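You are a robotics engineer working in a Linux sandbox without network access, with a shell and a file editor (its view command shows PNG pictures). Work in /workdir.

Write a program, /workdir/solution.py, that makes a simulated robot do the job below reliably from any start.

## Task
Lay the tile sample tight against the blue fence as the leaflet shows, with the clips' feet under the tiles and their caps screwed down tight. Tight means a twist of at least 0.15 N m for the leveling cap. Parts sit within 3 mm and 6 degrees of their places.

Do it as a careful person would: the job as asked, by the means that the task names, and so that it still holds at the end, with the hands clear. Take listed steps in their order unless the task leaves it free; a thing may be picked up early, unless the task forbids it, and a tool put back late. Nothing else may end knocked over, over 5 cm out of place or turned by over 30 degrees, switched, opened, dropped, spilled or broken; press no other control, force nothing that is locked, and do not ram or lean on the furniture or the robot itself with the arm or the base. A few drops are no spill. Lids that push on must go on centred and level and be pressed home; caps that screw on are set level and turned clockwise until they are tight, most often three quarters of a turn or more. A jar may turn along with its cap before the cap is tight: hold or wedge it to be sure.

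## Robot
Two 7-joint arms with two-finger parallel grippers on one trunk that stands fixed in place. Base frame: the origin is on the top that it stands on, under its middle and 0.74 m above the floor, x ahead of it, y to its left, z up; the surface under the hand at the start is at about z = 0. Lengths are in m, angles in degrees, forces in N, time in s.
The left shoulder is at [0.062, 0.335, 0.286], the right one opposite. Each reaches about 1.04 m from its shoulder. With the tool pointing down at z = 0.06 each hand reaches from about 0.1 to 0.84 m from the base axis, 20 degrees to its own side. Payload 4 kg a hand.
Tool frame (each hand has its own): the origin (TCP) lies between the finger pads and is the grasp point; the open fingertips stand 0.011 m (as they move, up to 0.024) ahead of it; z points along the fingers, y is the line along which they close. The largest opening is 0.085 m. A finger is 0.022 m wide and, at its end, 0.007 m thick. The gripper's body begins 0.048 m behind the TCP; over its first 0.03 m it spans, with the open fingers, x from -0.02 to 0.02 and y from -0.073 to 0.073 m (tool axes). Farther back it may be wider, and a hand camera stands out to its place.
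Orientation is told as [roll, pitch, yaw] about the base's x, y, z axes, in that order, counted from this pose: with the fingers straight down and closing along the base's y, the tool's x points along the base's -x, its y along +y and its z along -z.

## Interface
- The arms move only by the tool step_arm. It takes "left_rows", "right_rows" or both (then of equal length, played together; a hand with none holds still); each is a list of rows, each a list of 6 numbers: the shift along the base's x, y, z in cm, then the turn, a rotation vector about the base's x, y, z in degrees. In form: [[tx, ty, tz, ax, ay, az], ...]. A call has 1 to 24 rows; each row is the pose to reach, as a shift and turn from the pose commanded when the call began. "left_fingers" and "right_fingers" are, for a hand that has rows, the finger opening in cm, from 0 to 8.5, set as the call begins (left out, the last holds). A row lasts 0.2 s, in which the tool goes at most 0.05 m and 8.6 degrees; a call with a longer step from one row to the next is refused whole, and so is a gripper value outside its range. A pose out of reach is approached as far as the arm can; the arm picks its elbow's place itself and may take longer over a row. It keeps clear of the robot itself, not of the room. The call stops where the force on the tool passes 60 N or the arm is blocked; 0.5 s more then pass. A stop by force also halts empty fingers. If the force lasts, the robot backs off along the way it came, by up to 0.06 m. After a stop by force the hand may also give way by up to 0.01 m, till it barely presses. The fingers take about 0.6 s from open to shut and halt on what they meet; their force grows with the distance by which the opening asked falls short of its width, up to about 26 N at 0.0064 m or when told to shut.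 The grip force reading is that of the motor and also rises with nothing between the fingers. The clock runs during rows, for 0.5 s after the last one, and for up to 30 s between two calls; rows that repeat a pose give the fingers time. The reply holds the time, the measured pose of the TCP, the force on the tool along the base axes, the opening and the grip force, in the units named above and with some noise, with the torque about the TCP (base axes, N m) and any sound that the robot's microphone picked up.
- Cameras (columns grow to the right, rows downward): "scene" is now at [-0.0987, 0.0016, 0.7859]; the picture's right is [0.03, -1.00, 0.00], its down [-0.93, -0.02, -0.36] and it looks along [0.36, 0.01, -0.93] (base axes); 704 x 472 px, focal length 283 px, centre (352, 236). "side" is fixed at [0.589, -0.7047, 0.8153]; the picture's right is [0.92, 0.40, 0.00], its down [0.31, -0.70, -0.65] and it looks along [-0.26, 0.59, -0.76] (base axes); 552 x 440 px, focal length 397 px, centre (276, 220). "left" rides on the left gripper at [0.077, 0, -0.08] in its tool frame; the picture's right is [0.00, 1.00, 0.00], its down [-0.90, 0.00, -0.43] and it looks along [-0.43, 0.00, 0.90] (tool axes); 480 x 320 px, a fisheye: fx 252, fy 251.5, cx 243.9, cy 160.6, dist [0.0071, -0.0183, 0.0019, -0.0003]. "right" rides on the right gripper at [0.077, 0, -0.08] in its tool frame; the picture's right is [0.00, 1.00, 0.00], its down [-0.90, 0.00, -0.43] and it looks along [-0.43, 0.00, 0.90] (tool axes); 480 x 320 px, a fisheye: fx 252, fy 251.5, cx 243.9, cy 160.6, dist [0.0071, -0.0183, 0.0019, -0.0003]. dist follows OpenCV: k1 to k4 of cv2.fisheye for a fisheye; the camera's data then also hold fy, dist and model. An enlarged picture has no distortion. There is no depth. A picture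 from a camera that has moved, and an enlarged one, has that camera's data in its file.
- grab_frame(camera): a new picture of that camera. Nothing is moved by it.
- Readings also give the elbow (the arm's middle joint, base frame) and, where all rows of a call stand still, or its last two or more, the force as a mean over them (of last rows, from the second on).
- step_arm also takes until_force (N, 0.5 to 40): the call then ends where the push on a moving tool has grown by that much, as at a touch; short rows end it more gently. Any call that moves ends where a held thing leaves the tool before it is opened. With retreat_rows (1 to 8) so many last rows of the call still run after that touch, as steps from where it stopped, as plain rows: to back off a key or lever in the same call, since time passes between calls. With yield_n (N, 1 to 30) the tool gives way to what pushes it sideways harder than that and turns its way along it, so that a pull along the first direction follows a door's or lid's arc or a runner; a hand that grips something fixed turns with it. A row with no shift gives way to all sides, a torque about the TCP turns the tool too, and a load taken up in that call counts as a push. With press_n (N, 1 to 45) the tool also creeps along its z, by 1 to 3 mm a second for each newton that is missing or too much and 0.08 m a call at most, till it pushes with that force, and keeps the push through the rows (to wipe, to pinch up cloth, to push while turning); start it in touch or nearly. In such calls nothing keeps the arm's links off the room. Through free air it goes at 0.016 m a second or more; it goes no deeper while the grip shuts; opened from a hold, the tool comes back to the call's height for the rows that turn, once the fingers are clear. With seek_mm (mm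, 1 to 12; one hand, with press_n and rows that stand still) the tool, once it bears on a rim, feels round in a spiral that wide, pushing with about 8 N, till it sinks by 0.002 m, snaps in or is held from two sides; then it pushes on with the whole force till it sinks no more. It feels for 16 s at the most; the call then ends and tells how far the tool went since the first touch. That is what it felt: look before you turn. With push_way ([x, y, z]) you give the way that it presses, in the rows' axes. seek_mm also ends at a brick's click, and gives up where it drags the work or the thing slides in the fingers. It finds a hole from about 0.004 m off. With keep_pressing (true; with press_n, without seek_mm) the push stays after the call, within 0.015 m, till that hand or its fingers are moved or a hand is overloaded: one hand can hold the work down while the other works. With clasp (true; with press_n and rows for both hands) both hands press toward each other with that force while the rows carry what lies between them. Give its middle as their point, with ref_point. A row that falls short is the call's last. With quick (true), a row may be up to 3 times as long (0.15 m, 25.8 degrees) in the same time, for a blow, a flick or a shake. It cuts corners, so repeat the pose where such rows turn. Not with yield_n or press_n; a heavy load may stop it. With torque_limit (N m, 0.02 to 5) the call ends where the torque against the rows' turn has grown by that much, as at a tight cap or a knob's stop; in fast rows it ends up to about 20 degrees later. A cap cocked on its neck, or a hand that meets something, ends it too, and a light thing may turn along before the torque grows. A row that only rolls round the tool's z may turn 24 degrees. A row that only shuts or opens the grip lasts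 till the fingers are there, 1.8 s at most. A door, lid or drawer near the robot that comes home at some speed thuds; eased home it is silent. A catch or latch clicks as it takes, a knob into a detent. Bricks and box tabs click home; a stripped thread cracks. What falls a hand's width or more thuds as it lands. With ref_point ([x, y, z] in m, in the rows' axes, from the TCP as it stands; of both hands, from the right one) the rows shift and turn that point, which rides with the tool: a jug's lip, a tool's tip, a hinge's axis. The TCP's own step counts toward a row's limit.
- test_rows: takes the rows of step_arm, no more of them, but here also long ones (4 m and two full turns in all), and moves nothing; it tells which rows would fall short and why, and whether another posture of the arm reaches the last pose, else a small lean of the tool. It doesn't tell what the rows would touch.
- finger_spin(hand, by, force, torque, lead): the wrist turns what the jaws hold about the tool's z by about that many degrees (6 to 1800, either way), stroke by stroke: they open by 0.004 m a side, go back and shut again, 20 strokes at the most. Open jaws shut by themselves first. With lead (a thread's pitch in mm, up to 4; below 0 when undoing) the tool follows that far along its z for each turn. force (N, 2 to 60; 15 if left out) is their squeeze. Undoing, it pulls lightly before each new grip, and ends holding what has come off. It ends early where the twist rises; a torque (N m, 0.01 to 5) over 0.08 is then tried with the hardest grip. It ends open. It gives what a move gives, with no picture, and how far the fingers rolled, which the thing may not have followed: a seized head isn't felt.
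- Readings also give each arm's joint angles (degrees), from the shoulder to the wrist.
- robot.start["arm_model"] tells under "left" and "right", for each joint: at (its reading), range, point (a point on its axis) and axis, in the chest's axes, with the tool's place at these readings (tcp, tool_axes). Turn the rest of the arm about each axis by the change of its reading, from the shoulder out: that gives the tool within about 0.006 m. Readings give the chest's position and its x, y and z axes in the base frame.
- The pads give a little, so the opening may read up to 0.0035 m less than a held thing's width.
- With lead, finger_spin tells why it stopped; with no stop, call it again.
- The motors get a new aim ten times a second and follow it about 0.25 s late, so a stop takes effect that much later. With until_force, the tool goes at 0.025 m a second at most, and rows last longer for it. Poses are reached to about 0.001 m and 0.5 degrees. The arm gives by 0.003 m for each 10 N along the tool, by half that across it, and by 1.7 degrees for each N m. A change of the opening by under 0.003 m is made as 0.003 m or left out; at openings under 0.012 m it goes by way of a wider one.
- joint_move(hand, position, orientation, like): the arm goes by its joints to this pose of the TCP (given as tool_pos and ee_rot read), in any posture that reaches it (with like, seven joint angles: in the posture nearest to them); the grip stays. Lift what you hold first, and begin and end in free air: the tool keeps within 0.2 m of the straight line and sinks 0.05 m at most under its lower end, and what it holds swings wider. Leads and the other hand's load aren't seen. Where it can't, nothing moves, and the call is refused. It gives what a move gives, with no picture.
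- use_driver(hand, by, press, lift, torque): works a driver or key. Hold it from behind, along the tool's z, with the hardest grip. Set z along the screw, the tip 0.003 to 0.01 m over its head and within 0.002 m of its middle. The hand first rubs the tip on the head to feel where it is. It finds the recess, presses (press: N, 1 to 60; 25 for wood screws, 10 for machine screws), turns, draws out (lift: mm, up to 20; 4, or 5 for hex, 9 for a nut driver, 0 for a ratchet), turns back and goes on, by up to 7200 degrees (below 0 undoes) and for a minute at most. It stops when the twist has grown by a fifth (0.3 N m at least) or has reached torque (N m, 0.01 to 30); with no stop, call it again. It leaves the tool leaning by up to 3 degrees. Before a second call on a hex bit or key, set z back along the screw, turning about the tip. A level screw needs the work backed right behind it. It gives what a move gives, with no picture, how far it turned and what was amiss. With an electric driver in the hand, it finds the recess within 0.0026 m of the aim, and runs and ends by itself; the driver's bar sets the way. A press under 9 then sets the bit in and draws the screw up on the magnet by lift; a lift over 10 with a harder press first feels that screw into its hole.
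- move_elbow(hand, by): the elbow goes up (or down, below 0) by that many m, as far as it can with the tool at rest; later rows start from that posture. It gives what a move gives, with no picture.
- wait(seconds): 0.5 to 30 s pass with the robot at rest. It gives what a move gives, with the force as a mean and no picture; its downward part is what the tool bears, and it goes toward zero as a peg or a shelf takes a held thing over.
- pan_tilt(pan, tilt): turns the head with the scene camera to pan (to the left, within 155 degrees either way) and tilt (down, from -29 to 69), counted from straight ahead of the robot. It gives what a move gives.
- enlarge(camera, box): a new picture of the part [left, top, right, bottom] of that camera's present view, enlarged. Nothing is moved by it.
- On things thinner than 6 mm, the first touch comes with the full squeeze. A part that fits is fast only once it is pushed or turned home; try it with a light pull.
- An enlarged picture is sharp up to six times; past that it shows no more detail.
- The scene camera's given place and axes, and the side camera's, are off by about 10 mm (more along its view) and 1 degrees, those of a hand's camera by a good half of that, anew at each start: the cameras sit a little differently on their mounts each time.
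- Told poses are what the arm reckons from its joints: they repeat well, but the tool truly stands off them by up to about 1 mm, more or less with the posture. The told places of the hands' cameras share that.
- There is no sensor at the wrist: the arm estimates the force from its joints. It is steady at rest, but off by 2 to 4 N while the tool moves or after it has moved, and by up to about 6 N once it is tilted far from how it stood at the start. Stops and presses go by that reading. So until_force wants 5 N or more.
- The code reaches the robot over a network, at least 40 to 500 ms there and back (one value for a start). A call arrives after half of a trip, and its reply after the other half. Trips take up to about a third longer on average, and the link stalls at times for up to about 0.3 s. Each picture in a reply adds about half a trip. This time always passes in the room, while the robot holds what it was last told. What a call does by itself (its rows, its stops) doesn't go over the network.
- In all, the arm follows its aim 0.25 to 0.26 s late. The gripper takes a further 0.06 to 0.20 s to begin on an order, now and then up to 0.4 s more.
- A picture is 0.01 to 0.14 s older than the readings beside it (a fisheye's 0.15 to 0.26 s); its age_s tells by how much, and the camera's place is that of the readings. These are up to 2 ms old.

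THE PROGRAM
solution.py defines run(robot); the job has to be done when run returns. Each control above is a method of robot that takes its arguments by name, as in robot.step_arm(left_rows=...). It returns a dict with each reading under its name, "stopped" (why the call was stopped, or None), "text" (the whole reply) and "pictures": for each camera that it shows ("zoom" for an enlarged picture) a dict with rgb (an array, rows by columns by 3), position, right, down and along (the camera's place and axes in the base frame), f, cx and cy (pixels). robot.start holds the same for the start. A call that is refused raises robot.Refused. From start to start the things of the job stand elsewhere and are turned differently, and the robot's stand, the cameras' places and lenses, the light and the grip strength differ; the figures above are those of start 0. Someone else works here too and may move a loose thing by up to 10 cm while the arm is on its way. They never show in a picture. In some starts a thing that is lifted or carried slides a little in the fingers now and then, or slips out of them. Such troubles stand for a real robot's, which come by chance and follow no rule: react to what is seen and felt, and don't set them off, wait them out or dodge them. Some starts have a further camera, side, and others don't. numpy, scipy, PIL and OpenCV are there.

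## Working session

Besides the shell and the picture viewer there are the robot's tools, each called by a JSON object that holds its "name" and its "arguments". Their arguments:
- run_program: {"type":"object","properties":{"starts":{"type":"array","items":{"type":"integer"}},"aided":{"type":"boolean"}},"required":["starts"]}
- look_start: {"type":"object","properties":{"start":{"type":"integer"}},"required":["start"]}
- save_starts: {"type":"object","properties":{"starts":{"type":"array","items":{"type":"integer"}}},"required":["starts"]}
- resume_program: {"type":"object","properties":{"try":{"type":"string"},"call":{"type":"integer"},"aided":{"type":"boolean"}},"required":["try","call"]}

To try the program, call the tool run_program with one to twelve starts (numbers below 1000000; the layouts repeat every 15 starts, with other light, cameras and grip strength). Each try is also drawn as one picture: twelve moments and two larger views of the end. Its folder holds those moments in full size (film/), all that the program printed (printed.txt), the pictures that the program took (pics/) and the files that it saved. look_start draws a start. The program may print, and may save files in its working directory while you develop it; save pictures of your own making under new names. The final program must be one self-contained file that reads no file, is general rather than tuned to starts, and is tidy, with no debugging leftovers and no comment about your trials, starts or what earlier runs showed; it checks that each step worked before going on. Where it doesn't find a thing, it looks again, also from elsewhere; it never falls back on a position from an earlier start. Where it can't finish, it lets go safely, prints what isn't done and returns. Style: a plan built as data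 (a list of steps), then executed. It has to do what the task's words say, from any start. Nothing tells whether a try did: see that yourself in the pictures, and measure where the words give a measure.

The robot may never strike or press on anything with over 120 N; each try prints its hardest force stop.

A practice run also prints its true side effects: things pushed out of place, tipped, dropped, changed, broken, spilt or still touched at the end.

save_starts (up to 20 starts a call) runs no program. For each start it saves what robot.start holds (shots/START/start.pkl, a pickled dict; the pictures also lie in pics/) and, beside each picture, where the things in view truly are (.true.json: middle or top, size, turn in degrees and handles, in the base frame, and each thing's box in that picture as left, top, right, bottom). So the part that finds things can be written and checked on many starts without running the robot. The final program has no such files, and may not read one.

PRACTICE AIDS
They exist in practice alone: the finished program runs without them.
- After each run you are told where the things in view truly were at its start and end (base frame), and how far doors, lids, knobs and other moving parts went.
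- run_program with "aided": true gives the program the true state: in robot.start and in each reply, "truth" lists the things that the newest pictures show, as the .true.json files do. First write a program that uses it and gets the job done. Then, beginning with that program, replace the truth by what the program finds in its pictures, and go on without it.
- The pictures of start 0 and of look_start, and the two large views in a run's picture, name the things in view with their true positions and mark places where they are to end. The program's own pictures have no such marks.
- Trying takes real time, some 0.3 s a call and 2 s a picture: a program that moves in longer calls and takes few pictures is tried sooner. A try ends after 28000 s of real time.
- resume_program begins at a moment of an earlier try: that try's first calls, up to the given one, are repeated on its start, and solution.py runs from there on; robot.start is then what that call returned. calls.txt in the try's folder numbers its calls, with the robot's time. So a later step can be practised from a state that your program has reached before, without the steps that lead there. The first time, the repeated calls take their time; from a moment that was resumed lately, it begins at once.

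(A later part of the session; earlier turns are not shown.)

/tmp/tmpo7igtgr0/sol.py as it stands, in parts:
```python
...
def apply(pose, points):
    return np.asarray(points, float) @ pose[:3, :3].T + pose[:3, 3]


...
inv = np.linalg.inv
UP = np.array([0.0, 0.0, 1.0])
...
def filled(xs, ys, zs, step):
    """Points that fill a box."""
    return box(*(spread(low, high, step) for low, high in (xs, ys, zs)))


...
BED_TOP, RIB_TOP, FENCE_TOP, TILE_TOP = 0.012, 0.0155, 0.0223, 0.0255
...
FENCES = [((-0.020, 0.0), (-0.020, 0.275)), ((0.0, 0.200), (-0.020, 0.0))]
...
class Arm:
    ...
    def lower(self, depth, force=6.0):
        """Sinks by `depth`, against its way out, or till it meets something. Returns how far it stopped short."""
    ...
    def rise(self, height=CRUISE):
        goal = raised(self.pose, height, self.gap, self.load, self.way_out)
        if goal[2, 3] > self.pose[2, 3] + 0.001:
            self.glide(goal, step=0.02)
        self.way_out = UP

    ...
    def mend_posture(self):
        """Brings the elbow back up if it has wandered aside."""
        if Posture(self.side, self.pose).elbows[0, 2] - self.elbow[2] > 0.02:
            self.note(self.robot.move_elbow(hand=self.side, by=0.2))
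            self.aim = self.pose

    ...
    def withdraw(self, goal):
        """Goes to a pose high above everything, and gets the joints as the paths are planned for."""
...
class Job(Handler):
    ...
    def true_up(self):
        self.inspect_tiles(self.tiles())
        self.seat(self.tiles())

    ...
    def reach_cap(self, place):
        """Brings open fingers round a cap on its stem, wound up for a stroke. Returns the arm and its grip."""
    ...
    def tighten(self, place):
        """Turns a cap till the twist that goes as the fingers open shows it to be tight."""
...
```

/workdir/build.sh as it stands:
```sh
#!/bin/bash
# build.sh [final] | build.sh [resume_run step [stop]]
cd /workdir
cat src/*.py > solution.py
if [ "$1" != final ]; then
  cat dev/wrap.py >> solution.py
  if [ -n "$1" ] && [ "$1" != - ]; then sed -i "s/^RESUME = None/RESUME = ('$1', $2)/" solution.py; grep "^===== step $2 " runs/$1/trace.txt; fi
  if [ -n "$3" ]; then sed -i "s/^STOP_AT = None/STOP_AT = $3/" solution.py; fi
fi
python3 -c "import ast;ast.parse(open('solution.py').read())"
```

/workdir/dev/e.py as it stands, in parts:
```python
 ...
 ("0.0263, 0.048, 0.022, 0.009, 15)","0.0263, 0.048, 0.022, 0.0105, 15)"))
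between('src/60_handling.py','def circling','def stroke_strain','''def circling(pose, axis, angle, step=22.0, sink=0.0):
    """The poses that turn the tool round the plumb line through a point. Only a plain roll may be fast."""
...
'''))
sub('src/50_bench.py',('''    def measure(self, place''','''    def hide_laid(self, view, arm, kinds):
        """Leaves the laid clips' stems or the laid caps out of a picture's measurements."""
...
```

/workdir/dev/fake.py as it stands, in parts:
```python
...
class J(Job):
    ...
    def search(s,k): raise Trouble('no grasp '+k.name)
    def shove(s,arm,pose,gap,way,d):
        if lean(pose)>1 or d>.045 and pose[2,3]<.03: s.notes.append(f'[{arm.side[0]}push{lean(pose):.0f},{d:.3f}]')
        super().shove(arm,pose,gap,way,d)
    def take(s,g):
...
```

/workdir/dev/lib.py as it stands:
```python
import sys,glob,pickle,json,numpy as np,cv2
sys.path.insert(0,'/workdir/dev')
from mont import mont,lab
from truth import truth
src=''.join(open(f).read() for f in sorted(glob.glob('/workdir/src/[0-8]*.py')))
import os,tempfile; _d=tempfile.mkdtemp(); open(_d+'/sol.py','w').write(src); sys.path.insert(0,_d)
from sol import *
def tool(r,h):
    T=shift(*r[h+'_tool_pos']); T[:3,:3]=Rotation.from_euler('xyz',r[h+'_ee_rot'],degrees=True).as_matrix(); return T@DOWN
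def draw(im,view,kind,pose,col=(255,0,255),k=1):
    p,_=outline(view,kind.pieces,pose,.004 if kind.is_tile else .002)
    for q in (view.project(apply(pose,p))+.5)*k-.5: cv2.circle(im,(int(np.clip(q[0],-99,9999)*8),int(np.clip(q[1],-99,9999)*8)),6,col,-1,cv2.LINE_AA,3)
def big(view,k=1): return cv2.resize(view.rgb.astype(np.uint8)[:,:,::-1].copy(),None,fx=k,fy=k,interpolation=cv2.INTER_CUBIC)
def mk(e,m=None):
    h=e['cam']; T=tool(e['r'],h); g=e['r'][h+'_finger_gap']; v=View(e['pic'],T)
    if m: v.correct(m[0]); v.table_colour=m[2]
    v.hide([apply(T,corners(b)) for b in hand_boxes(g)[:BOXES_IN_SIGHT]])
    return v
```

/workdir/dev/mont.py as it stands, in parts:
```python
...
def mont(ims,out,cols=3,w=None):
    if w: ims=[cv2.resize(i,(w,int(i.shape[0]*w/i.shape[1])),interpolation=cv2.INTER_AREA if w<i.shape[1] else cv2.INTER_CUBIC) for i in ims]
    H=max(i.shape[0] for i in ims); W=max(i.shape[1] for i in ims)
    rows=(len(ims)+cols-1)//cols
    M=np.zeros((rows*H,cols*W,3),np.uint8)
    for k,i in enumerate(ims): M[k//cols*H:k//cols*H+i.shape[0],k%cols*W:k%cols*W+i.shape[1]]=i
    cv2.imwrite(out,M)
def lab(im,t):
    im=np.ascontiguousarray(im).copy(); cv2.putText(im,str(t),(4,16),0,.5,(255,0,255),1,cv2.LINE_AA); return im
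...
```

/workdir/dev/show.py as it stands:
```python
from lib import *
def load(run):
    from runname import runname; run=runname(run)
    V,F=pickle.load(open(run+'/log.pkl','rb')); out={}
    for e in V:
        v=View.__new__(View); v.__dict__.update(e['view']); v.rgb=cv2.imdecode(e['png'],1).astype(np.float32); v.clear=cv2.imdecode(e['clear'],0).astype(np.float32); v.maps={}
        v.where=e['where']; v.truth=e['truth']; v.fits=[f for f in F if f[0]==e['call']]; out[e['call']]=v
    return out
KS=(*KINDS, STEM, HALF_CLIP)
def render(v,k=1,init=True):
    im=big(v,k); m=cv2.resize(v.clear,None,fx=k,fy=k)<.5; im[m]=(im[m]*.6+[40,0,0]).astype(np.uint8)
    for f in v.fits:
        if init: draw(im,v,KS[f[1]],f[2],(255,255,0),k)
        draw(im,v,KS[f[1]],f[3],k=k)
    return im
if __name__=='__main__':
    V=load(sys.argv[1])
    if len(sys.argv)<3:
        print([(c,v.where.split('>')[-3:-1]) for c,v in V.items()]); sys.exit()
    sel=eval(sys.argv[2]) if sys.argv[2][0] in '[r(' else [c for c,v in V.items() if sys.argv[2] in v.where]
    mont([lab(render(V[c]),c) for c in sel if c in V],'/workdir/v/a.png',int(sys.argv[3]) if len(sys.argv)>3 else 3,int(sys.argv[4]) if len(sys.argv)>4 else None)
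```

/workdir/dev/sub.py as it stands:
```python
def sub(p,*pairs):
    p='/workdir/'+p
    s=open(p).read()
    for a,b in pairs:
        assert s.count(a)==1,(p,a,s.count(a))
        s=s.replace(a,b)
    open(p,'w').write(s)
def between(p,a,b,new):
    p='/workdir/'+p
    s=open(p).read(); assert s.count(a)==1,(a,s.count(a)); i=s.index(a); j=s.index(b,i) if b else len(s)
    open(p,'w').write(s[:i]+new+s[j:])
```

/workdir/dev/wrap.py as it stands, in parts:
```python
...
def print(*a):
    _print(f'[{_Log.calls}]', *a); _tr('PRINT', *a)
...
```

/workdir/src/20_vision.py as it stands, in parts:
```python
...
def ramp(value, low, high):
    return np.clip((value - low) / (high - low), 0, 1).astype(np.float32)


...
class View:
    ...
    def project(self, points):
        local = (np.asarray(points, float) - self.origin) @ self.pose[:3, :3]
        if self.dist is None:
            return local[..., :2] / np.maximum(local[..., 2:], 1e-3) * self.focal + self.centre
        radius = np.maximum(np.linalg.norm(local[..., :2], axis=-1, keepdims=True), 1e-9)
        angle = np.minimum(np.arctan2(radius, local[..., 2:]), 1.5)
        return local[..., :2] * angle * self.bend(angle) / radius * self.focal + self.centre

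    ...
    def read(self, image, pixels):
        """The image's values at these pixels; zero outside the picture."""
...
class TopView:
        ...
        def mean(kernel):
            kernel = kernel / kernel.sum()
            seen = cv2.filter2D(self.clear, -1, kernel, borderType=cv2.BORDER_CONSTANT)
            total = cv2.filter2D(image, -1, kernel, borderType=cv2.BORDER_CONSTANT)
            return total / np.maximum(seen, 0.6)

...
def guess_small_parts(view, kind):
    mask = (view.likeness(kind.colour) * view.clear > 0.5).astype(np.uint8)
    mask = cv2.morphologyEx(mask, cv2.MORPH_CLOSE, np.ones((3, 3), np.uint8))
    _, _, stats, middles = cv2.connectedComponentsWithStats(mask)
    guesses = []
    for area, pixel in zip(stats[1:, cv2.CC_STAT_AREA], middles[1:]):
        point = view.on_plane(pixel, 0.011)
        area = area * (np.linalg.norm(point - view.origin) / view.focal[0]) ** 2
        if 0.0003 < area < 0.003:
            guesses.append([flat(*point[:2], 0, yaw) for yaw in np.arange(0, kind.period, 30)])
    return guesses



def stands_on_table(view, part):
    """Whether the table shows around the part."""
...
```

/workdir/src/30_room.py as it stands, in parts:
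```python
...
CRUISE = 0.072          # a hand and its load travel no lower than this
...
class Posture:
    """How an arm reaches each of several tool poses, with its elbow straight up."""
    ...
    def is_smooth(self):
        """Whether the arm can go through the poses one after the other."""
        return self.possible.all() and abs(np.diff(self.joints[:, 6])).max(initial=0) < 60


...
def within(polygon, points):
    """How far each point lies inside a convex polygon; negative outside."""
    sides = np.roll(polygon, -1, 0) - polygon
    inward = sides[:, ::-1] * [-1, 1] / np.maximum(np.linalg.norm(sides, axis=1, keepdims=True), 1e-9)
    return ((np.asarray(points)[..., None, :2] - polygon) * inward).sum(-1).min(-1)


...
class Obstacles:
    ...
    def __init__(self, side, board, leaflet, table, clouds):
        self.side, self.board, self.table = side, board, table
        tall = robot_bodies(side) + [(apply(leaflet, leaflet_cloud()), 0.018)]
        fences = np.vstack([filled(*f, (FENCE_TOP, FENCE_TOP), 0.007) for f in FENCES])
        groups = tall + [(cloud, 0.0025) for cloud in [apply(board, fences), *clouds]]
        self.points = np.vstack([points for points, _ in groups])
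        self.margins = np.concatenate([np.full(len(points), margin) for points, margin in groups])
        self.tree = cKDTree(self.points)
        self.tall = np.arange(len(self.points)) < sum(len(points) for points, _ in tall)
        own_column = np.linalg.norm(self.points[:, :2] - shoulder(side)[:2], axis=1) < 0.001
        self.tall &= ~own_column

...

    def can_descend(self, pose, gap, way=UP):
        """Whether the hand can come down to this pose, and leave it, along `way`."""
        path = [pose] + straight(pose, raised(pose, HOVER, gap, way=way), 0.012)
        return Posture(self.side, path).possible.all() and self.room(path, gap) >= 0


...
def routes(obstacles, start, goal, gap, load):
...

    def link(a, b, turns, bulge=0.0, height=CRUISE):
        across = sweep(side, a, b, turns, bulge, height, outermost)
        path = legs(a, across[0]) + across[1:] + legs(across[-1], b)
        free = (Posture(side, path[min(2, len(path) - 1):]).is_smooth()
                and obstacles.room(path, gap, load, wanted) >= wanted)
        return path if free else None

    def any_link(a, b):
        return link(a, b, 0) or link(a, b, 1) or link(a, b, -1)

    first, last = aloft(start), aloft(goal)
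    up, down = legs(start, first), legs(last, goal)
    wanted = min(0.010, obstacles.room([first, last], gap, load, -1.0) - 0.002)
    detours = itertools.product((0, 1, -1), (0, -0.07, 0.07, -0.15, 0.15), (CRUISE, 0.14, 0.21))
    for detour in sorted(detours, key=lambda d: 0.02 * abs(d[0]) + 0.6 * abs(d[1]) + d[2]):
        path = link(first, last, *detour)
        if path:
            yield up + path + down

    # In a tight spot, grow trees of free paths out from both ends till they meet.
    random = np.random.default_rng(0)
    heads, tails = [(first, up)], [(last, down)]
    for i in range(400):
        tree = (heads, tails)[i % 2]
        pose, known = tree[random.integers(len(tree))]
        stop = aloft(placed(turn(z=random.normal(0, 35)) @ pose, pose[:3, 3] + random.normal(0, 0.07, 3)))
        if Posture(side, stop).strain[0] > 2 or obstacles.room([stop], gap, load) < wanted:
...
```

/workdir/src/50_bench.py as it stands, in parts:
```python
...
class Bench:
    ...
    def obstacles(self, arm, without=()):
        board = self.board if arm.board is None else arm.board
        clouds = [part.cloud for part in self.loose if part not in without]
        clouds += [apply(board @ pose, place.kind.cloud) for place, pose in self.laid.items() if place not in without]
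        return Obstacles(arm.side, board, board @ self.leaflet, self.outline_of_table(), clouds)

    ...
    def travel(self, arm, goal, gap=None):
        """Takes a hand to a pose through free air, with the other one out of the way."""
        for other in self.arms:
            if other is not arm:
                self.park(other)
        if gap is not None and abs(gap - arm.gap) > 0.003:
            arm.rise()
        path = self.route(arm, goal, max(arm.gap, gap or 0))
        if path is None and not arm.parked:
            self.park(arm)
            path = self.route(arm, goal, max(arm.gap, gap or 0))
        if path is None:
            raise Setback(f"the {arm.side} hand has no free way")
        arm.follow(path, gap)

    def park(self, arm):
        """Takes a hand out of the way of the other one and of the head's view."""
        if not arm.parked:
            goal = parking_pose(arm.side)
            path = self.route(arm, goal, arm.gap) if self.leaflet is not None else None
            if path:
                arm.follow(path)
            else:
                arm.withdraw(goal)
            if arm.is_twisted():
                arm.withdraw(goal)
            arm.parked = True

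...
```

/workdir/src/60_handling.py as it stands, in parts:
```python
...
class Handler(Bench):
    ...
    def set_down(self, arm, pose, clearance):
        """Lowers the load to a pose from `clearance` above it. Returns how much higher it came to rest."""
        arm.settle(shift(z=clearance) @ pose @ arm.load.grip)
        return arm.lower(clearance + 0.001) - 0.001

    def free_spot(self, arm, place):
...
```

```bash
cd /workdir && cat > /tmp/e1.py <<'EOF'
import sys; sys.path.insert(0,'/workdir/dev')
from sub import *
sub('src/30_room.py',
("""        fences = np.vstack([filled(*f, (FENCE_TOP, FENCE_TOP), 0.007) for f in FENCES])
        groups = tall + [(cloud, 0.0025) for cloud in [apply(board, fences), *clouds]]
""","""        fences = np.vstack([filled(*f, (FENCE_TOP, FENCE_TOP), 0.007) for f in FENCES])
        clouds = [apply(board, fences), *clouds]
        groups = tall + [(cloud, 0.0025) for cloud in clouds]
        self.from_above = cKDTree(np.vstack(clouds)[:, :2])
"""),
("""    def can_descend(self, pose, gap, way=UP):""",
'''    def hazard(self, path, load):
        """A measure of the harm that the load could do or take if it fell on this path."""
        clouds = np.array([apply(pose @ inv(load.grip), load.kind.cloud) for pose in path])
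        over_things = self.from_above.query(clouds[..., :2])[0].min(1) < 0.02
        to_edge = within(self.table, clouds.mean(1))
        return (1 + 3 * over_things + 10 * ramp(-to_edge, -0.12, -0.04) + 60 * (clouds[..., 2].min(1) - CRUISE)).sum()

    def can_descend(self, pose, gap, way=UP):'''),
("""        free = (Posture(side, path[min(2, len(path) - 1):]).is_smooth()
""","""        free = (Posture(side, path[min(2, len(path) - 1):]).is_smooth() and is_safe(path)
"""),
("""    def link(a, b, turns, bulge=0.0, height=CRUISE):""",
'''    def is_safe(path):
        """A load is carried low and over the table."""
        points = np.array(path)[:, :3, 3]
        return not load or (within(obstacles.table, points).min() > inset and points[:, 2].max() < 0.21)

    def link(a, b, turns, bulge=0.0, height=CRUISE):'''),
("""    detours = itertools.product((0, 1, -1), (0, -0.07, 0.07, -0.15, 0.15), (CRUISE, 0.14, 0.21))
    for detour in sorted(detours, key=lambda d: 0.02 * abs(d[0]) + 0.6 * abs(d[1]) + d[2]):
        path = link(first, last, *detour)
        if path:
            yield up + path + down
""","""    inset = min(0.07, *within(obstacles.table, [first[:3, 3], last[:3, 3]])) - 0.015
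    detours = sorted(itertools.product((0, 1, -1), (0, -0.07, 0.07, -0.15, 0.15), (CRUISE, 0.14, 0.21)),
                     key=lambda d: 0.02 * abs(d[0]) + 0.6 * abs(d[1]) + d[2])
    paths = filter(None, (link(first, last, *detour) for detour in detours))
    for path in sorted(paths, key=lambda p: obstacles.hazard(p, load)) if load else paths:
        yield up + path + down
"""))
sub('src/50_bench.py',
("if path is None and not arm.parked:","if path is None and not arm.parked and not arm.load:"),
("""                arm.withdraw(goal)
            arm.parked = True""","""                arm.withdraw(goal)
            arm.mend_posture()
            arm.parked = True"""))
sub('src/20_vision.py',("""    return guesses



def stands""","""    return guesses


def stands"""))
sub('src/60_handling.py',("""        return arm.lower(clearance + 0.001) - 0.001
""","""        beyond = 0.004 if arm.load.kind.is_tile else 0.001      # a tile's height in the hand shows less well
        return arm.lower(clearance + beyond) - beyond
"""))
sub('dev/fake.py',
("""    def shove(s,arm,pose,gap,way,d):""","""    def tighten(s,place):
        s.true_up(); arm,_=s.reach_cap(place); arm.rise()
    def shove(s,arm,pose,gap,way,d,*a):"""),
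("super().shove(arm,pose,gap,way,d)","super().shove(arm,pose,gap,way,d,*a)"))
EOF
python3 /tmp/e1.py && (time python3 dev/fake.py "range(0,15,2)" > /tmp/f0.txt & python3 dev/fake.py "range(1,15,2)" > /tmp/f1.txt; wait); cat /tmp/f0.txt /tmp/f1.txt | cut -c1-260
```

```text
   impossible row ['park', 'withdraw', 'rise', 'glide', 'follow'] right [ 11.   2.   0.  99.  -0.  80. 169.]
0 0 Rgr Rgr Rcl Rcl Lcr Lcl Lcl Lgr Lgr-24 Rca Rca Rca Lca | sim 712 calls 373 jm 1 cpu 16
2 0 Lgr Lgr Lcl Lcl Lcr Lcl-24 Rcl Lgr [lpush24,0.126] Lgr [lpush12,0.045] Lca Lca Lca Lca-12 | sim 764 calls 386 jm 0 cpu 24
   impossible row ['park', 'withdraw', 'rise', 'glide', 'follow'] right [  -2.   13.    0.   92.   -0.   75. -178.]
   impossible row ['park', 'withdraw', 'follow'] right [  -2.   13.    0.   89.   -0.   78. -178.]
4 0 Rgr Lgr Rcl Rcl-12 Lcr Lcl Rcl-24 Rgr Lgr-24 Rca Rca Rca Lca-12 | sim 728 calls 381 jm 0 cpu 16
6 0 Lgr Lgr Lcl Lcl Lcr Lcl-12 Rcl-12 Lgr Lgr-12 [lpush12,0.045] Lca Lca Lca Lca-12 | sim 717 calls 372 jm 0 cpu 20
   impossible row ['park', 'withdraw', 'rise', 'glide', 'follow'] left [ -11.   22.    0.   78.    0.   79. -169.]
   impossible row ['park', 'withdraw', 'follow'] left [ -11.   22.    0.   76.   -0.   82. -169.]
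8 0 Lgr Lgr-12 Lcl Lcl Lcr [lpush12,0.032] Lcl-12 Lcl-12 Lgr-24 Lgr-24 Lca Lca Rca Rca | sim 704 calls 375 jm 0 cpu 14
10 0 Lgr Lgr Lcl Lcl Lcr Rcl Rcl-24 Lgr Lgr [lpush12,0.045] Lca Lca Lca Lca-24* Lca | sim 729 calls 386 jm 0 cpu 23
12 0 Rgr Rgr Rcl-12 Lcl Lcr Lcl-12 Rcl-24 Lgr-12 [lpush12,0.045] Lgr-24 Lca Rca Rca Rca-12 | sim 721 calls 379 jm 0 cpu 15
14 0 Lgr Lgr-12 Lcl Lcl Lcr [lpush12,0.031] Lcl-12 Lcl Lgr-24 Rgr34* Rgr Rca Lca Rca Rca | sim 731 calls 389 jm 0 cpu 14
1 0 Lgr Lgr-12 Lcl Lcl Lcr [lpush12,0.032] Lcl-12 Lcl-44* Lcl Lgr-12 Lgr-34* Lgr Lca Lca Rca Rca | sim 743 calls 399 jm 0 cpu 21
3 0 Rgr Rgr-12 [rpush12,0.024] Rcl Rcl-12 Lcr Rcl-12 Rcl-24 Rgr-12 Rgr* Lgr [lpush12,0.044] [lpush12,0.013] Rca Rca Rca Rca* Lca | sim 777 calls 409 jm 0 cpu 20
5 0 Rgr Rgr Rcl12 Rcl Lcr Lcl Lcl-12 Lgr-12 [lpush12,0.045] Lgr-24 Lca Rca Rca Rca-12 | sim 698 calls 371 jm 0 cpu 17
7 0 Lgr Lgr Lcl Lcl Lcr [lpush12,0.031] Lcl-12 Lcl Lgr-12 Lgr-24 Lca Lca Rca Rca-12 | sim 722 calls 378 jm 0 cpu 15
9 0 Rgr Rgr Rcl-12 Rcl-12 Lcr Lcl-12 Lcl-12 Lgr-12 [lpush12,0.045] Lgr-34* Lgr Lca Rca Rca Rca | sim 712 calls 383 jm 0 cpu 14
   impossible row ['park', 'withdraw', 'rise', 'glide', 'follow'] right [  9.  15.   0.  86.   0.  79. 171.]
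   impossible row ['park', 'withdraw', 'follow'] right [  9.  15.   0.  86.   0.  79. 171.]
11 0 Rgr Lgr Lcl Lcl Lcr Rcl Rcl-12 Rgr Lgr-24 Lca Rca Rca Rca | sim 708 calls 375 jm 0 cpu 14
13 0 Lgr Lgr Lcl Lcl Lcr Lcl-12 Rcl Lgr Lgr [lpush12,0.045] Lca Lca Lca-12 Lca | sim 727 calls 375 jm 0 cpu 19
real	2m23.235s
user	2m18.053s
sys	0m1.316s
```

```bash
cd /workdir && ./build.sh - - 14
```

```text
(no output)
```

{"name": "run_program", "arguments": {"starts": [5,6,7,8,9,10,11,12,13,14,16,18], "aided": true}}

```text
start 5: the program ran to its end; ended at 1421 s after 744 calls; force stops 0; side effects: none; picture: runs/028_start5/film.png
truly, at the start (base frame, m): short green floor tile middle [0.205, 0.286, 0.005], turned -173.0 degrees; short green floor tile middle [0.125, 0.446, 0.005], turned 4.0 degrees; short green floor tile middle [0.326, 0.28, 0.005], turned -98.0 degrees; short green floor tile middle [0.273, 0.465, 0.005], turned -104.0 degrees; long cream floor tile middle [0.482, 0.453, 0.005], turned 124.0 degrees; leveling clip middle [0.123, -0.045, 0.023], turned 91.0 degrees; leveling clip middle [0.191, -0.203, 0.023], turned 94.0 degrees; leveling clip middle [0.162, -0.325, 0.023], turned -128.0 degrees; leveling clip middle [0.327, -0.315, 0.023], turned 177.0 degrees; leveling cap middle [0.271, -0.182, 0.014], turned 66.0 degrees; leveling cap middle [0.347, -0.175, 0.014], turned -32.0 degrees; leveling cap middle [0.465, -0.246, 0.014], turned -63.0 degrees; leveling cap middle [0.397, -0.38, 0.014], turned 18.0 degrees; tile leaflet middle [0.572, 0.092, 0.133], turned -77.0 degrees
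truly, at the end (base frame, m): short green floor tile middle [0.256, 0.113, 0.02], turned 90.0 degrees; short green floor tile middle [0.257, -0.012, 0.02], turned -90.0 degrees; short green floor tile middle [0.363, -0.012, 0.02], turned -90.0 degrees; short green floor tile middle [0.363, 0.113, 0.02], turned 90.0 degrees; long cream floor tile middle [0.31, 0.05, 0.02], turned 90.0 degrees; leveling clip middle [0.337, 0.112, 0.035], turned 90.0 degrees; leveling clip middle [0.337, -0.013, 0.035], turned -92.0 degrees; leveling clip middle [0.283, -0.013, 0.035], turned 90.0 degrees; leveling clip middle [0.284, 0.113, 0.035], turned -92.0 degrees; leveling cap middle [0.337, 0.112, 0.043], turned -66.0 degrees; leveling cap middle [0.368, -0.226, 0.015], turned 4.0 degrees; leveling cap middle [0.284, 0.113, 0.041], turned 112.0 degrees; leveling cap middle [0.337, -0.013, 0.043], turned 77.0 degrees
[339] put on a cap and run it down: the cap slipped out of the fingers
[516] put on a cap and run it down: no cap stays in sight
[573] put on a cap and run it down: no cap stays in sight
[630] put on a cap and run it down: no cap stays in sight
[687] put on a cap and run it down: no cap stays in sight
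[744] put on a cap and run it down: no cap stays in sight
[744] Could not put on a cap and run it down: it went wrong too often.
[744] Not done: put on a cap and run it down; screw a cap tight; screw a cap tight; screw a cap tight; screw a cap tight; check the sample and clear the hands.
calls 744 sim 1419.3 real 2269

start 6: the program ran to its end; ended at 308 s after 162 calls; force stops 0; side effects: none; picture: runs/028_start6/film.png
truly, at the start (base frame, m): short green floor tile middle [0.309, 0.423, 0.005], turned 91.0 degrees; short green floor tile middle [0.485, 0.527, 0.005], turned -137.0 degrees; short green floor tile middle [0.615, 0.372, 0.005], turned -113.0 degrees; short green floor tile middle [0.672, 0.612, 0.005], turned 121.0 degrees; long cream floor tile middle [0.75, 0.343, 0.005], turned 37.0 degrees; leveling clip middle [0.179, 0.072, 0.023], turned -55.0 degrees; leveling clip middle [0.054, 0.076, 0.023], turned 109.0 degrees; leveling clip middle [0.103, -0.156, 0.023], turned -82.0 degrees; leveling clip middle [0.086, -0.084, 0.023], turned 139.0 degrees; leveling cap middle [0.298, -0.012, 0.014], turned -173.0 degrees; leveling cap middle [0.277, -0.165, 0.014], turned -141.0 degrees; leveling cap middle [0.266, -0.082, 0.014], turned -75.0 degrees; leveling cap middle [0.023, -0.224, 0.014], turned 27.0 degrees; tile leaflet middle [0.603, -0.053, 0.133], turned -141.0 degrees
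truly, at the end (base frame, m): short green floor tile middle [0.309, 0.423, 0.005], turned 91.0 degrees; short green floor tile middle [0.48, 0.441, 0.005], turned -120.0 degrees; short green floor tile middle [0.561, 0.359, 0.005], turned -91.0 degrees; short green floor tile middle [0.457, 0.215, 0.024], turned -119.0 degrees; long cream floor tile middle [0.75, 0.343, 0.005], turned 37.0 degrees; leveling clip middle [0.179, 0.072, 0.023], turned -55.0 degrees; leveling clip middle [0.054, 0.076, 0.023], turned 109.0 degrees; leveling clip middle [0.103, -0.156, 0.023], turned -82.0 degrees; leveling clip middle [0.086, -0.084, 0.023], turned 139.0 degrees; leveling cap middle [0.298, -0.012, 0.014], turned -173.0 degrees; leveling cap middle [0.277, -0.165, 0.014], turned -141.0 degrees; leveling cap middle [0.266, -0.082, 0.014], turned -75.0 degrees; leveling cap middle [0.023, -0.224, 0.014], turned 27.0 degrees; shirt leaflet middle [0.609, -0.819, 0.133], turned 135.0 degrees
[78] lay a green tile against the fence: the green tile slipped out of the fingers
[95] lay a green tile against the fence: the green tile came to rest on something
[114] lay a green tile against the fence: the green tile slipped out of the fingers
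[131] lay a green tile against the fence: the green tile came to rest on something
[154] lay a green tile against the fence: the green tile came to rest on something
[162] Could not lay a green tile against the fence: it went wrong too often.
[162] Not done: lay a green tile against the fence; lay a green tile against the fence; slide a clip under the first row; slide a clip under the first row; lay the cream tile; slide a clip under the cream tile; slide a clip under the cream tile; lay a green tile in the last row; lay a green tile in the last row; put on a cap and run it down; put on a cap and run it down; put on a cap and run it down; put on a cap and run it down; screw a cap tight; screw a cap tight; screw a cap tight; screw a cap tight; check the sample and clear the hands.
calls 162 sim 307.4 real 959

start 7: the simulator could not run this start; take another

start 8: the simulator could not run this start; take another

start 9: the simulator could not run this start; take another

start 10: the program ran to its end; ended at 935 s after 499 calls; force stops 0; side effects: none; picture: runs/028_start10/film.png
truly, at the start (base frame, m): short green floor tile middle [0.359, 0.449, 0.005], turned -170.0 degrees; short green floor tile middle [0.529, 0.578, 0.005], turned 101.0 degrees; short green floor tile middle [0.511, 0.395, 0.005], turned 50.0 degrees; short green floor tile middle [0.665, 0.477, 0.005], turned -101.0 degrees; long cream floor tile middle [0.667, 0.311, 0.005], turned 49.0 degrees; leveling clip middle [0.104, 0.15, 0.023], turned -67.0 degrees; leveling clip middle [0.171, 0.064, 0.023], turned -161.0 degrees; leveling clip middle [0.084, 0.044, 0.023], turned 36.0 degrees; leveling clip middle [0.037, -0.118, 0.023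], turned 42.0 degrees; leveling cap middle [0.293, -0.001, 0.014], turned -162.0 degrees; leveling cap middle [0.268, -0.102, 0.014], turned 161.0 degrees; leveling cap middle [0.195, -0.126, 0.014], turned -143.0 degrees; leveling cap middle [0.112, -0.263, 0.014], turned 33.0 degrees; tile leaflet middle [0.575, -0.061, 0.133], turned -145.0 degrees
truly, at the end (base frame, m): short green floor tile middle [0.315, 0.163, 0.02], turned 45.0 degrees; short green floor tile middle [0.478, 0.176, 0.02], turned -135.0 degrees; short green floor tile middle [0.39, 0.088, 0.02], turned 45.0 degrees; short green floor tile middle [0.403, 0.252, 0.02], turned 45.0 degrees; long cream floor tile middle [0.397, 0.169, 0.02], turned 45.0 degrees; leveling clip middle [0.422, 0.232, 0.035], turned 42.0 degrees; leveling clip middle [0.459, 0.194, 0.035], turned -135.0 degrees; leveling clip middle [0.333, 0.144, 0.035], turned 42.0 degrees; leveling clip middle [0.37, 0.106, 0.035], turned 45.0 degrees; leveling cap middle [0.459, 0.194, 0.041], turned -87.0 degrees; leveling cap middle [0.37, 0.106, 0.041], turned -74.0 degrees; leveling cap middle [0.422, 0.232, 0.041], turned 47.0 degrees; leveling cap middle [0.333, 0.144, 0.043], turned -38.0 degrees; tile leaflet middle [0.575, -0.061, 0.133], turned -145.0 degrees; shirt leaflet middle [0.609, -0.819, 0.133], turned 135.0 degrees
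[455] put on a cap and run it down: the cap slipped out of the fingers
[499] Could not screw a cap tight: stop.
[499] Not done: screw a cap tight; screw a cap tight; screw a cap tight; screw a cap tight; check the sample and clear the hands.
calls 499 sim 934.5 real 1790

start 11: the simulator could not run this start; take another

start 12: the program ran to its end; ended at 599 s after 365 calls; force stops 0; side effects: none; picture: runs/028_start12/film.png
truly, at the start (base frame, m): short green floor tile middle [0.209, 0.285, 0.005], turned 142.0 degrees; short green floor tile middle [0.102, 0.5, 0.005], turned 46.0 degrees; short green floor tile middle [0.321, 0.305, 0.005], turned -86.0 degrees; short green floor tile middle [0.251, 0.479, 0.005], turned -102.0 degrees; long cream floor tile middle [0.457, 0.412, 0.005], turned -84.0 degrees; leveling clip middle [0.213, -0.147, 0.023], turned -82.0 degrees; leveling clip middle [0.138, -0.226, 0.023], turned 65.0 degrees; leveling clip middle [0.158, -0.325, 0.023], turned -53.0 degrees; leveling clip middle [0.117, -0.451, 0.023], turned -102.0 degrees; leveling cap middle [0.343, -0.219, 0.014], turned 53.0 degrees; leveling cap middle [0.409, -0.279, 0.014], turned -111.0 degrees; leveling cap middle [0.31, -0.335, 0.014], turned -50.0 degrees; leveling cap middle [0.475, -0.34, 0.014], turned -18.0 degrees; tile leaflet middle [0.59, 0.052, 0.133], turned -96.0 degrees
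truly, at the end (base frame, m): short green floor tile middle [0.209, 0.285, 0.005], turned 142.0 degrees; short green floor tile middle [0.102, 0.5, 0.005], turned 46.0 degrees; short green floor tile middle [0.363, -0.012, 0.02], turned 90.0 degrees; short green floor tile middle [0.363, 0.113, 0.02], turned 90.0 degrees; long cream floor tile middle [0.311, 0.05, 0.02], turned 90.0 degrees; leveling clip middle [0.337, 0.113, 0.035], turned -90.0 degrees; leveling clip middle [0.337, -0.012, 0.035], turned 90.0 degrees; leveling clip middle [0.284, 0.113, 0.035], turned -90.0 degrees; leveling clip middle [0.232, -0.446, 0.008], turned 160.0 degrees; leveling cap middle [0.343, -0.219, 0.014], turned 53.0 degrees; leveling cap middle [0.409, -0.279, 0.014], turned -111.0 degrees; leveling cap middle [0.31, -0.335, 0.014], turned -50.0 degrees; leveling cap middle [0.475, -0.34, 0.014], turned -18.0 degrees
[235] slide a clip under the cream tile: the clip slipped out of the fingers
[365] Could not slide a clip under the cream tile: no clip is to be found where a hand can take it.
[365] Not done: slide a clip under the cream tile; lay a green tile in the last row; lay a green tile in the last row; put on a cap and run it down; put on a cap and run it down; put on a cap and run it down; put on a cap and run it down; screw a cap tight; screw a cap tight; screw a cap tight; screw a cap tight; check the sample and clear the hands.
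calls 365 sim 598.1 real 1287

start 13: the program ran to its end; ended at 891 s after 472 calls; force stops 0; side effects: none; picture: runs/028_start13/film.png
truly, at the start (base frame, m): short green floor tile middle [0.46, 0.461, 0.005], turned -159.0 degrees; short green floor tile middle [0.549, 0.615, 0.005], turned 57.0 degrees; short green floor tile middle [0.593, 0.339, 0.005], turned -137.0 degrees; short green floor tile middle [0.685, 0.571, 0.005], turned 80.0 degrees; long cream floor tile middle [0.671, 0.304, 0.005], turned -133.0 degrees; leveling clip middle [0.158, -0.008, 0.023], turned 162.0 degrees; leveling clip middle [0.023, 0.168, 0.023], turned -65.0 degrees; leveling clip middle [0.135, -0.13, 0.023], turned 10.0 degrees; leveling clip middle [-0.066, -0.086, 0.023], turned 127.0 degrees; leveling cap middle [0.171, 0.107, 0.014], turned -27.0 degrees; leveling cap middle [0.257, 0.028, 0.014], turned -50.0 degrees; leveling cap middle [0.278, -0.108, 0.014], turned -16.0 degrees; leveling cap middle [0.181, -0.261, 0.014], turned -3.0 degrees; tile leaflet middle [0.575, -0.021, 0.133], turned -130.0 degrees
truly, at the end (base frame, m): short green floor tile middle [0.39, 0.088, 0.02], turned -135.0 degrees; short green floor tile middle [0.403, 0.252, 0.02], turned -135.0 degrees; short green floor tile middle [0.315, 0.163, 0.02], turned 45.0 degrees; short green floor tile middle [0.478, 0.176, 0.02], turned 45.0 degrees; long cream floor tile middle [0.397, 0.169, 0.02], turned -135.0 degrees; leveling clip middle [0.37, 0.106, 0.035], turned -135.0 degrees; leveling clip middle [0.333, 0.144, 0.035], turned 43.0 degrees; leveling clip middle [0.459, 0.194, 0.035], turned 45.0 degrees; leveling clip middle [0.422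, 0.232, 0.035], turned -133.0 degrees; leveling cap middle [0.422, 0.232, 0.041], turned -155.0 degrees; leveling cap middle [0.459, 0.194, 0.041], turned 17.0 degrees; leveling cap middle [0.37, 0.106, 0.041], turned 110.0 degrees; leveling cap middle [0.333, 0.144, 0.043], turned -51.0 degrees; tile leaflet middle [0.575, -0.021, 0.133], turned -130.0 degrees; shirt leaflet middle [0.609, -0.819, 0.133], turned 135.0 degrees
[472] Could not screw a cap tight: stop.
[472] Not done: screw a cap tight; screw a cap tight; screw a cap tight; screw a cap tight; check the sample and clear the hands.
calls 472 sim 891.2 real 1678

start 14: the program ran to its end; ended at 934 s after 511 calls; force stops 0; side effects: none; picture: runs/028_start14/film.png
truly, at the start (base frame, m): short green floor tile middle [0.091, 0.242, 0.005], turned -175.0 degrees; short green floor tile middle [0.127, 0.479, 0.005], turned 87.0 degrees; short green floor tile middle [0.281, 0.404, 0.005], turned -97.0 degrees; short green floor tile middle [0.302, 0.607, 0.005], turned -92.0 degrees; long cream floor tile middle [0.411, 0.475, 0.005], turned -89.0 degrees; leveling clip middle [0.253, -0.066, 0.023], turned 17.0 degrees; leveling clip middle [0.143, -0.058, 0.023], turned 140.0 degrees; leveling clip middle [0.24, -0.154, 0.023], turned -26.0 degrees; leveling clip middle [0.235, -0.346, 0.023], turned 7.0 degrees; leveling cap middle [0.327, -0.045, 0.014], turned -15.0 degrees; leveling cap middle [0.47, -0.138, 0.014], turned 92.0 degrees; leveling cap middle [0.341, -0.228, 0.014], turned 4.0 degrees; leveling cap middle [0.405, -0.306, 0.014], turned -114.0 degrees; tile leaflet middle [0.576, 0.184, 0.133], turned -94.0 degrees
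truly, at the end (base frame, m): short green floor tile middle [0.257, 0.088, 0.02], turned -90.0 degrees; short green floor tile middle [0.257, 0.213, 0.02], turned -90.0 degrees; short green floor tile middle [0.363, 0.088, 0.02], turned 90.0 degrees; short green floor tile middle [0.363, 0.213, 0.02], turned -90.0 degrees; long cream floor tile middle [0.311, 0.15, 0.02], turned -90.0 degrees; leveling clip middle [0.337, 0.213, 0.035], turned 90.0 degrees; leveling clip middle [0.337, 0.087, 0.035], turned -90.0 degrees; leveling clip middle [0.284, 0.214, 0.035], turned 90.0 degrees; leveling clip middle [0.284, 0.089, 0.035], turned 90.0 degrees; leveling cap middle [0.337, 0.213, 0.043], turned -30.0 degrees; leveling cap middle [0.337, 0.087, 0.043], turned 95.0 degrees; leveling cap middle [0.284, 0.089, 0.041], turned 172.0 degrees; leveling cap middle [0.284, 0.214, 0.041], turned 55.0 degrees; tile leaflet middle [0.576, 0.184, 0.133], turned -94.0 degrees
[511] Could not screw a cap tight: stop.
[511] Not done: screw a cap tight; screw a cap tight; screw a cap tight; screw a cap tight; check the sample and clear the hands.
calls 511 sim 933.8 real 1722

start 16: the simulator could not run this start; take another

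start 18: the simulator could not run this start; take another
```

```bash
cd /workdir; ls runs | tail -13; for r in 028_start5 028_start6 028_start10 028_start12 026_start2 026_start3; do echo "#### $r"; grep -B7 "PRINT.*slipped" runs/$r/trace.txt | grep -v "grab_frame\|enlarge" | sed -E 's/ q \[[^]]*\]//; s/Tz [-0-9.]+ //' | cut -c1-260 | grep -v "fit "; done
```

```text
027_start3
028_start10
028_start11
028_start12
028_start13
028_start14
028_start16
028_start18
028_start5
028_start6
028_start7
028_start8
028_start9
#### 028_start5
334 604s L put_on_cap>start_cap>fetch>take>settle>glide>follow 2  [0.3479, -0.1749, 0.0556] [0.0, 0.3, 177.8] F [1.0, 0.1, 1.3] g 0.0484  
335 607s L put_on_cap>start_cap>fetch>take>lower>bear 6 {'until_force': 6.0} [0.3473, -0.1754, 0.0339] [0.0, 0.2, 177.8] F [0.9, -0.2, 0.6] g 0.0484  
336 609s L put_on_cap>start_cap>fetch>take>fingers 1 {'left_fingers': 0} [0.3474, -0.1756, 0.0342] [0.0, 0.2, 177.8] F [0.8, -0.3, 0.8] g 0.0264  
337 611s L put_on_cap>start_cap>fetch>take>rise>glide>follow 5  [0.3473, -0.1757, 0.1057] [0.0, 0.2, 177.8] F [-0.4, 0.3, 0.0] g 0.0264  
339 614s L put_on_cap>start_cap>carry>travel>follow 14  [0.4398, -0.1811, 0.1059] [-0.3, 0.4, -151.9] F [0.5, 0.8, 1.4] g 0.0 stopped in row 5 (left hand): the held thing left the tool; the commanded pose is now the measured one 
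PRINT put on a cap and run it down: the cap slipped out of the fingers
#### 028_start6
73 151s L lay_tile>fetch>take>lower>bear 3 {'until_force': 6.0} [0.6726, 0.6127, 0.0223] [-0.2, 0.1, -58.9] F [-1.1, -0.5, 3.3] g 0.0672  
74 153s L lay_tile>fetch>take>fingers 1 {'left_fingers': 0} [0.6728, 0.6128, 0.0228] [-0.1, 0.1, -58.9] F [-1.5, -0.3, 3.1] g 0.0496  
75 155s L lay_tile>fetch>take>rise>glide>follow 5  [0.6721, 0.6134, 0.0944] [-0.1, 0.1, -58.8] F [-0.2, 0.4, -0.5] g 0.0496  
77 162s L lay_tile>carry>travel>follow 24  [0.4398, 0.3011, 0.0938] [0.0, 0.2, 134.1] F [-2.5, 0.0, -0.4] g 0.0496  
78 165s L lay_tile>carry>travel>follow 14  [0.4597, 0.1996, 0.0939] [-0.1, -0.1, 54.4] F [-2.1, 0.2, 0.1] g 0.0 stopped in row 12 (left hand): the held thing left the tool; the commanded pose is now the measured one 
PRINT lay a green tile against the fence: the green tile slipped out of the fingers
--
110 214s L lay_tile>fetch>take>follow 6 {'left_fingers': 6.8} [0.5613, 0.3591, 0.0326] [0.0, 0.2, 89.8] F [-0.2, 0.7, -0.5] g 0.068  
112 216s L lay_tile>fetch>take>lower>bear 3 {'until_force': 6.0} [0.5614, 0.3585, 0.022] [0.0, 0.2, 89.8] F [-2.2, -0.2, 0.5] g 0.068  
113 218s L lay_tile>fetch>take>fingers 1 {'left_fingers': 0} [0.5615, 0.3587, 0.0223] [0.0, 0.2, 89.8] F [-1.1, -1.2, 0.9] g 0.0496  
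114 220s L lay_tile>fetch>take>rise>glide>follow 5  [0.5614, 0.3587, 0.0936] [-0.2, 0.2, 89.8] F [-2.3, -0.1, 0.9] g 0.0 stopped in row 5 (left hand): the held thing left the tool; the commanded pose is now the measured one 
PRINT lay a green tile against the fence: the green tile slipped out of the fingers
#### 028_start10
451 834s L put_on_cap>start_cap>fetch>take>follow 6 {'left_fingers': 4.8} [0.1255, -0.2557, 0.0579] [-0.1, -23.9, -150.0] F [-2.7, 0.4, 2.8] g 0.0479  
453 836s L put_on_cap>start_cap>fetch>take>lower>bear 6 {'until_force': 6.0} [0.1172, -0.2606, 0.0372] [-0.1, -23.9, -150.0] F [-2.1, 0.1, 2.7] g 0.0479  
454 838s L put_on_cap>start_cap>fetch>take>fingers 1 {'left_fingers': 0} [0.1182, -0.2607, 0.0371] [-0.1, -23.9, -150.0] F [-2.5, -1.4, 3.5] g 0.0258  
455 839s L put_on_cap>start_cap>fetch>take>rise>glide>follow 5  [0.1461, -0.2445, 0.109] [-0.1, -23.8, -149.9] F [-2.4, -0.3, 2.2] g 0.0 stopped in row 5 (left hand): the held thing left the tool; the commanded pose is now the measured one 
PRINT put on a cap and run it down: the cap slipped out of the fingers
#### 028_start12
229 362s R set_clip>fetch>take>follow 4 {'right_fingers': 3.4} [0.1282, -0.4671, 0.0771] [0.2, -23.9, 123.3] F [-0.7, -0.8, 1.7] g 0.0341  
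231 365s R set_clip>fetch>take>lower>bear 10 {'until_force': 6.0} [0.1199, -0.4539, 0.0427] [0.2, -23.9, 123.3] F [-1.5, -1.3, 1.7] g 0.0341  
232 366s R set_clip>fetch>take>fingers 1 {'right_fingers': 0} [0.1198, -0.4544, 0.0429] [0.2, -23.9, 123.3] F [-1.3, -1.3, 1.9] g 0.0097  
233 368s R set_clip>fetch>take>rise>glide>follow 5  [0.1373, -0.4812, 0.115] [0.2, -23.9, 123.3] F [-1.6, 1.2, 0.6] g 0.0097  
235 372s R set_clip>carry>travel>follow 24  [0.1959, -0.408, 0.1156] [0.2, -21.4, -171.0] F [-0.2, -0.9, 0.3] g 0.0 stopped in row 10 (right hand): the held thing left the tool; the commanded pose is now the measured one 
PRINT slide a clip under the cream tile: the clip slipped out of the fingers
#### 026_start2
451 868s L put_on_cap>start_cap>fetch>take>follow 6 {'left_fingers': 4.8} [0.1737, -0.2754, 0.0566] [-0.1, -12.1, 159.9] F [0.9, 0.5, 0.0] g 0.0479  
453 870s L put_on_cap>start_cap>fetch>take>lower>bear 6 {'until_force': 6.0} [0.17, -0.2738, 0.0359] [-0.1, -12.1, 159.9] F [1.2, 0.8, 0.4] g 0.0479  
454 872s L put_on_cap>start_cap>fetch>take>fingers 1 {'left_fingers': 0} [0.1701, -0.274, 0.0364] [-0.1, -12.1, 159.9] F [1.2, 0.8, 0.6] g 0.0269  
455 873s L put_on_cap>start_cap>fetch>take>rise>glide>follow 5  [0.1843, -0.279, 0.1075] [-0.1, -12.1, 159.9] F [-0.1, 0.3, -0.3] g 0.0269  
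457 876s L put_on_cap>start_cap>carry>travel>follow 22  [0.2617, -0.0912, 0.1096] [-0.6, -8.4, -151.4] F [1.4, 0.9, -0.7] g 0.0 stopped in row 8 (left hand): the held thing left the tool; the commanded pose is now the measured one 
PRINT put on a cap and run it down: the cap slipped out of the fingers
#### 026_start3
445 746s L lay_tile>fetch>take>follow 6 {'left_fingers': 6.8} [0.4412, 0.2813, 0.0324] [0.1, 0.1, -120.1] F [1.5, 0.6, 1.1] g 0.068  
447 747s L lay_tile>fetch>take>lower>bear 3 {'until_force': 6.0} [0.4411, 0.2809, 0.0226] [0.1, 0.1, -120.1] F [1.0, 1.2, 1.4] g 0.068  
448 749s L lay_tile>fetch>take>fingers 1 {'left_fingers': 0} [0.4411, 0.2809, 0.0227] [0.1, 0.1, -120.1] F [1.2, 1.8, 1.0] g 0.0497  
449 751s L lay_tile>fetch>take>rise>glide>follow 5  [0.4412, 0.281, 0.0943] [0.3, 0.1, -120.1] F [1.2, 0.0, 1.2] g 0.022 stopped in row 5 (left hand): the held thing left the tool; the commanded pose is now the measured one 
PRINT lay a green tile in the last row: the green tile slipped out of the fingers
--
508 test_rows left lay_tile>carry>travel>route>can_follow left hand would fall short: row 24 (row 24: the arm would meet the other arm; short by 0.066 m and 10.0 degrees; no clear posture reaches the last pose from here; it does with the tool turned by [-11.0,
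509 test_rows left lay_tile>carry>travel>route>can_follow left hand would fall short: row 24 (row 24: the arm would meet the other arm; short by 0.066 m and 10.0 degrees; no clear posture reaches the last pose from here; it does with the tool turned by [-11.0,
510 test_rows left lay_tile>carry>travel>route>can_follow left hand would fall short: row 24 (row 24: the arm would meet the other arm; short by 0.066 m and 10.0 degrees; no clear posture reaches the last pose from here; it does with the tool turned by [-11.0,
511 test_rows left lay_tile>carry>travel>route>can_follow left hand would fall short: row 24 (row 24: the arm would meet the other arm; short by 0.066 m and 10.0 degrees; no clear posture reaches the last pose from here; it does with the tool turned by [-11.0,
PRINT lay a green tile in the last row: the left hand has no free way
513 847s L recover>put_aside>carry>travel>follow 24  [0.4603, 0.6044, 0.423] [0.1, -0.1, -37.5] F [0.6, 1.4, -1.0] g 0.0 stopped in row 4 (left hand): the held thing left the tool; the commanded pose is now the measured one 
   laid [('cl', [0.7, 0.4, 0.0], np.float64(0.5)), ('gr', [0.2, -0.2, 0.0], np.float64(0.1))] loose [('ca', [0.382, -0.564]), ('ca', [0.336, -0.47]), ('ca', [0.276, -0.491]), ('ca', [0.404, -0.707])]
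PRINT Could not lay a green tile in the last row: the green tile slipped out of the fingers.
```

```bash
cd /workdir && cat > /tmp/a.py <<'EOF'
import sys; sys.path.insert(0,'/workdir/dev')
from show import *
ims=[]
for run,name,after in (('28.5','leveling cap',339),('28.12','leveling clip',235),('28.6','short green floor tile',78),('26.2','leveling cap',457)):
    V=load(run); n=0
    for c,v in V.items():
        if c<after or not v.truth or v.dist is None: continue
        T=[t for t in v.truth if t['name']==name and t['tilt']>5 and t['centre'][2]<.04]
        if not T: continue
        p=v.project(T[0]['centre']); d=np.linalg.norm(T[0]['centre']-v.origin)
        if 20<p[0]<460 and 20<p[1]<300 and v.read(v.clear,p[None,None])[0,0]>.9 and d<.3:
            h=45 if 'tile' not in name else 120
            im=cv2.getRectSubPix(v.rgb.astype(np.uint8)[:,:,::-1].copy(),(2*h,2*h),tuple(p.tolist()))
            ims.append(lab(cv2.resize(im,(270,270),interpolation=cv2.INTER_CUBIC),f'{run} {c} {T[0]["tilt"]} d{d:.2f}')); n+=1
            if n==1: print(run,T[0])
            if n==4: break
mont(ims,'/workdir/v/a.png',4,None)
EOF
python3 /tmp/a.py; sed -n 1,14p dev/mont.py
```

```text
28.5 {'name': 'leveling cap', 'centre': [0.368, -0.226, 0.015], 'size': [0.036, 0.034, 0.028], 'yaw': 4.0, 'tilt': 100, 'foot_top_z': [-0.012, 0.041]}
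28.12 {'name': 'leveling clip', 'centre': [0.232, -0.446, 0.008], 'size': [0.022, 0.036, 0.046], 'yaw': 160.0, 'tilt': 98, 'foot_top_z': [-0.006, 0.022]}
26.2 {'name': 'leveling cap', 'centre': [0.23, -0.15, 0.014], 'size': [0.036, 0.034, 0.028], 'yaw': -124.0, 'tilt': 180, 'foot_top_z': [0.0, 0.028]}
import sys,cv2,numpy as np,pickle
def mont(ims,out,cols=3,w=None):
    if w: ims=[cv2.resize(i,(w,int(i.shape[0]*w/i.shape[1])),interpolation=cv2.INTER_AREA if w<i.shape[1] else cv2.INTER_CUBIC) for i in ims]
    H=max(i.shape[0] for i in ims); W=max(i.shape[1] for i in ims)
    rows=(len(ims)+cols-1)//cols
    M=np.zeros((rows*H,cols*W,3),np.uint8)
    for k,i in enumerate(ims): M[k//cols*H:k//cols*H+i.shape[0],k%cols*W:k%cols*W+i.shape[1]]=i
    cv2.imwrite(out,M)
def lab(im,t):
    im=np.ascontiguousarray(im).copy(); cv2.putText(im,str(t),(4,16),0,.5,(255,0,255),1,cv2.LINE_AA); return im
if __name__=='__main__':
    L=pickle.load(open(sys.argv[1],'rb'))
    idx=eval(sys.argv[2]) if len(sys.argv)>2 else range(len(L))
    mont([lab(L[i]['pic']['rgb'][:,:,::-1],f"{i} {L[i]['tag']}") for i in idx],'v/a.png',int(sys.argv[3]) if len(sys.argv)>3 else 3,int(sys.argv[4]) if len(sys.argv)>4 else None)
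```

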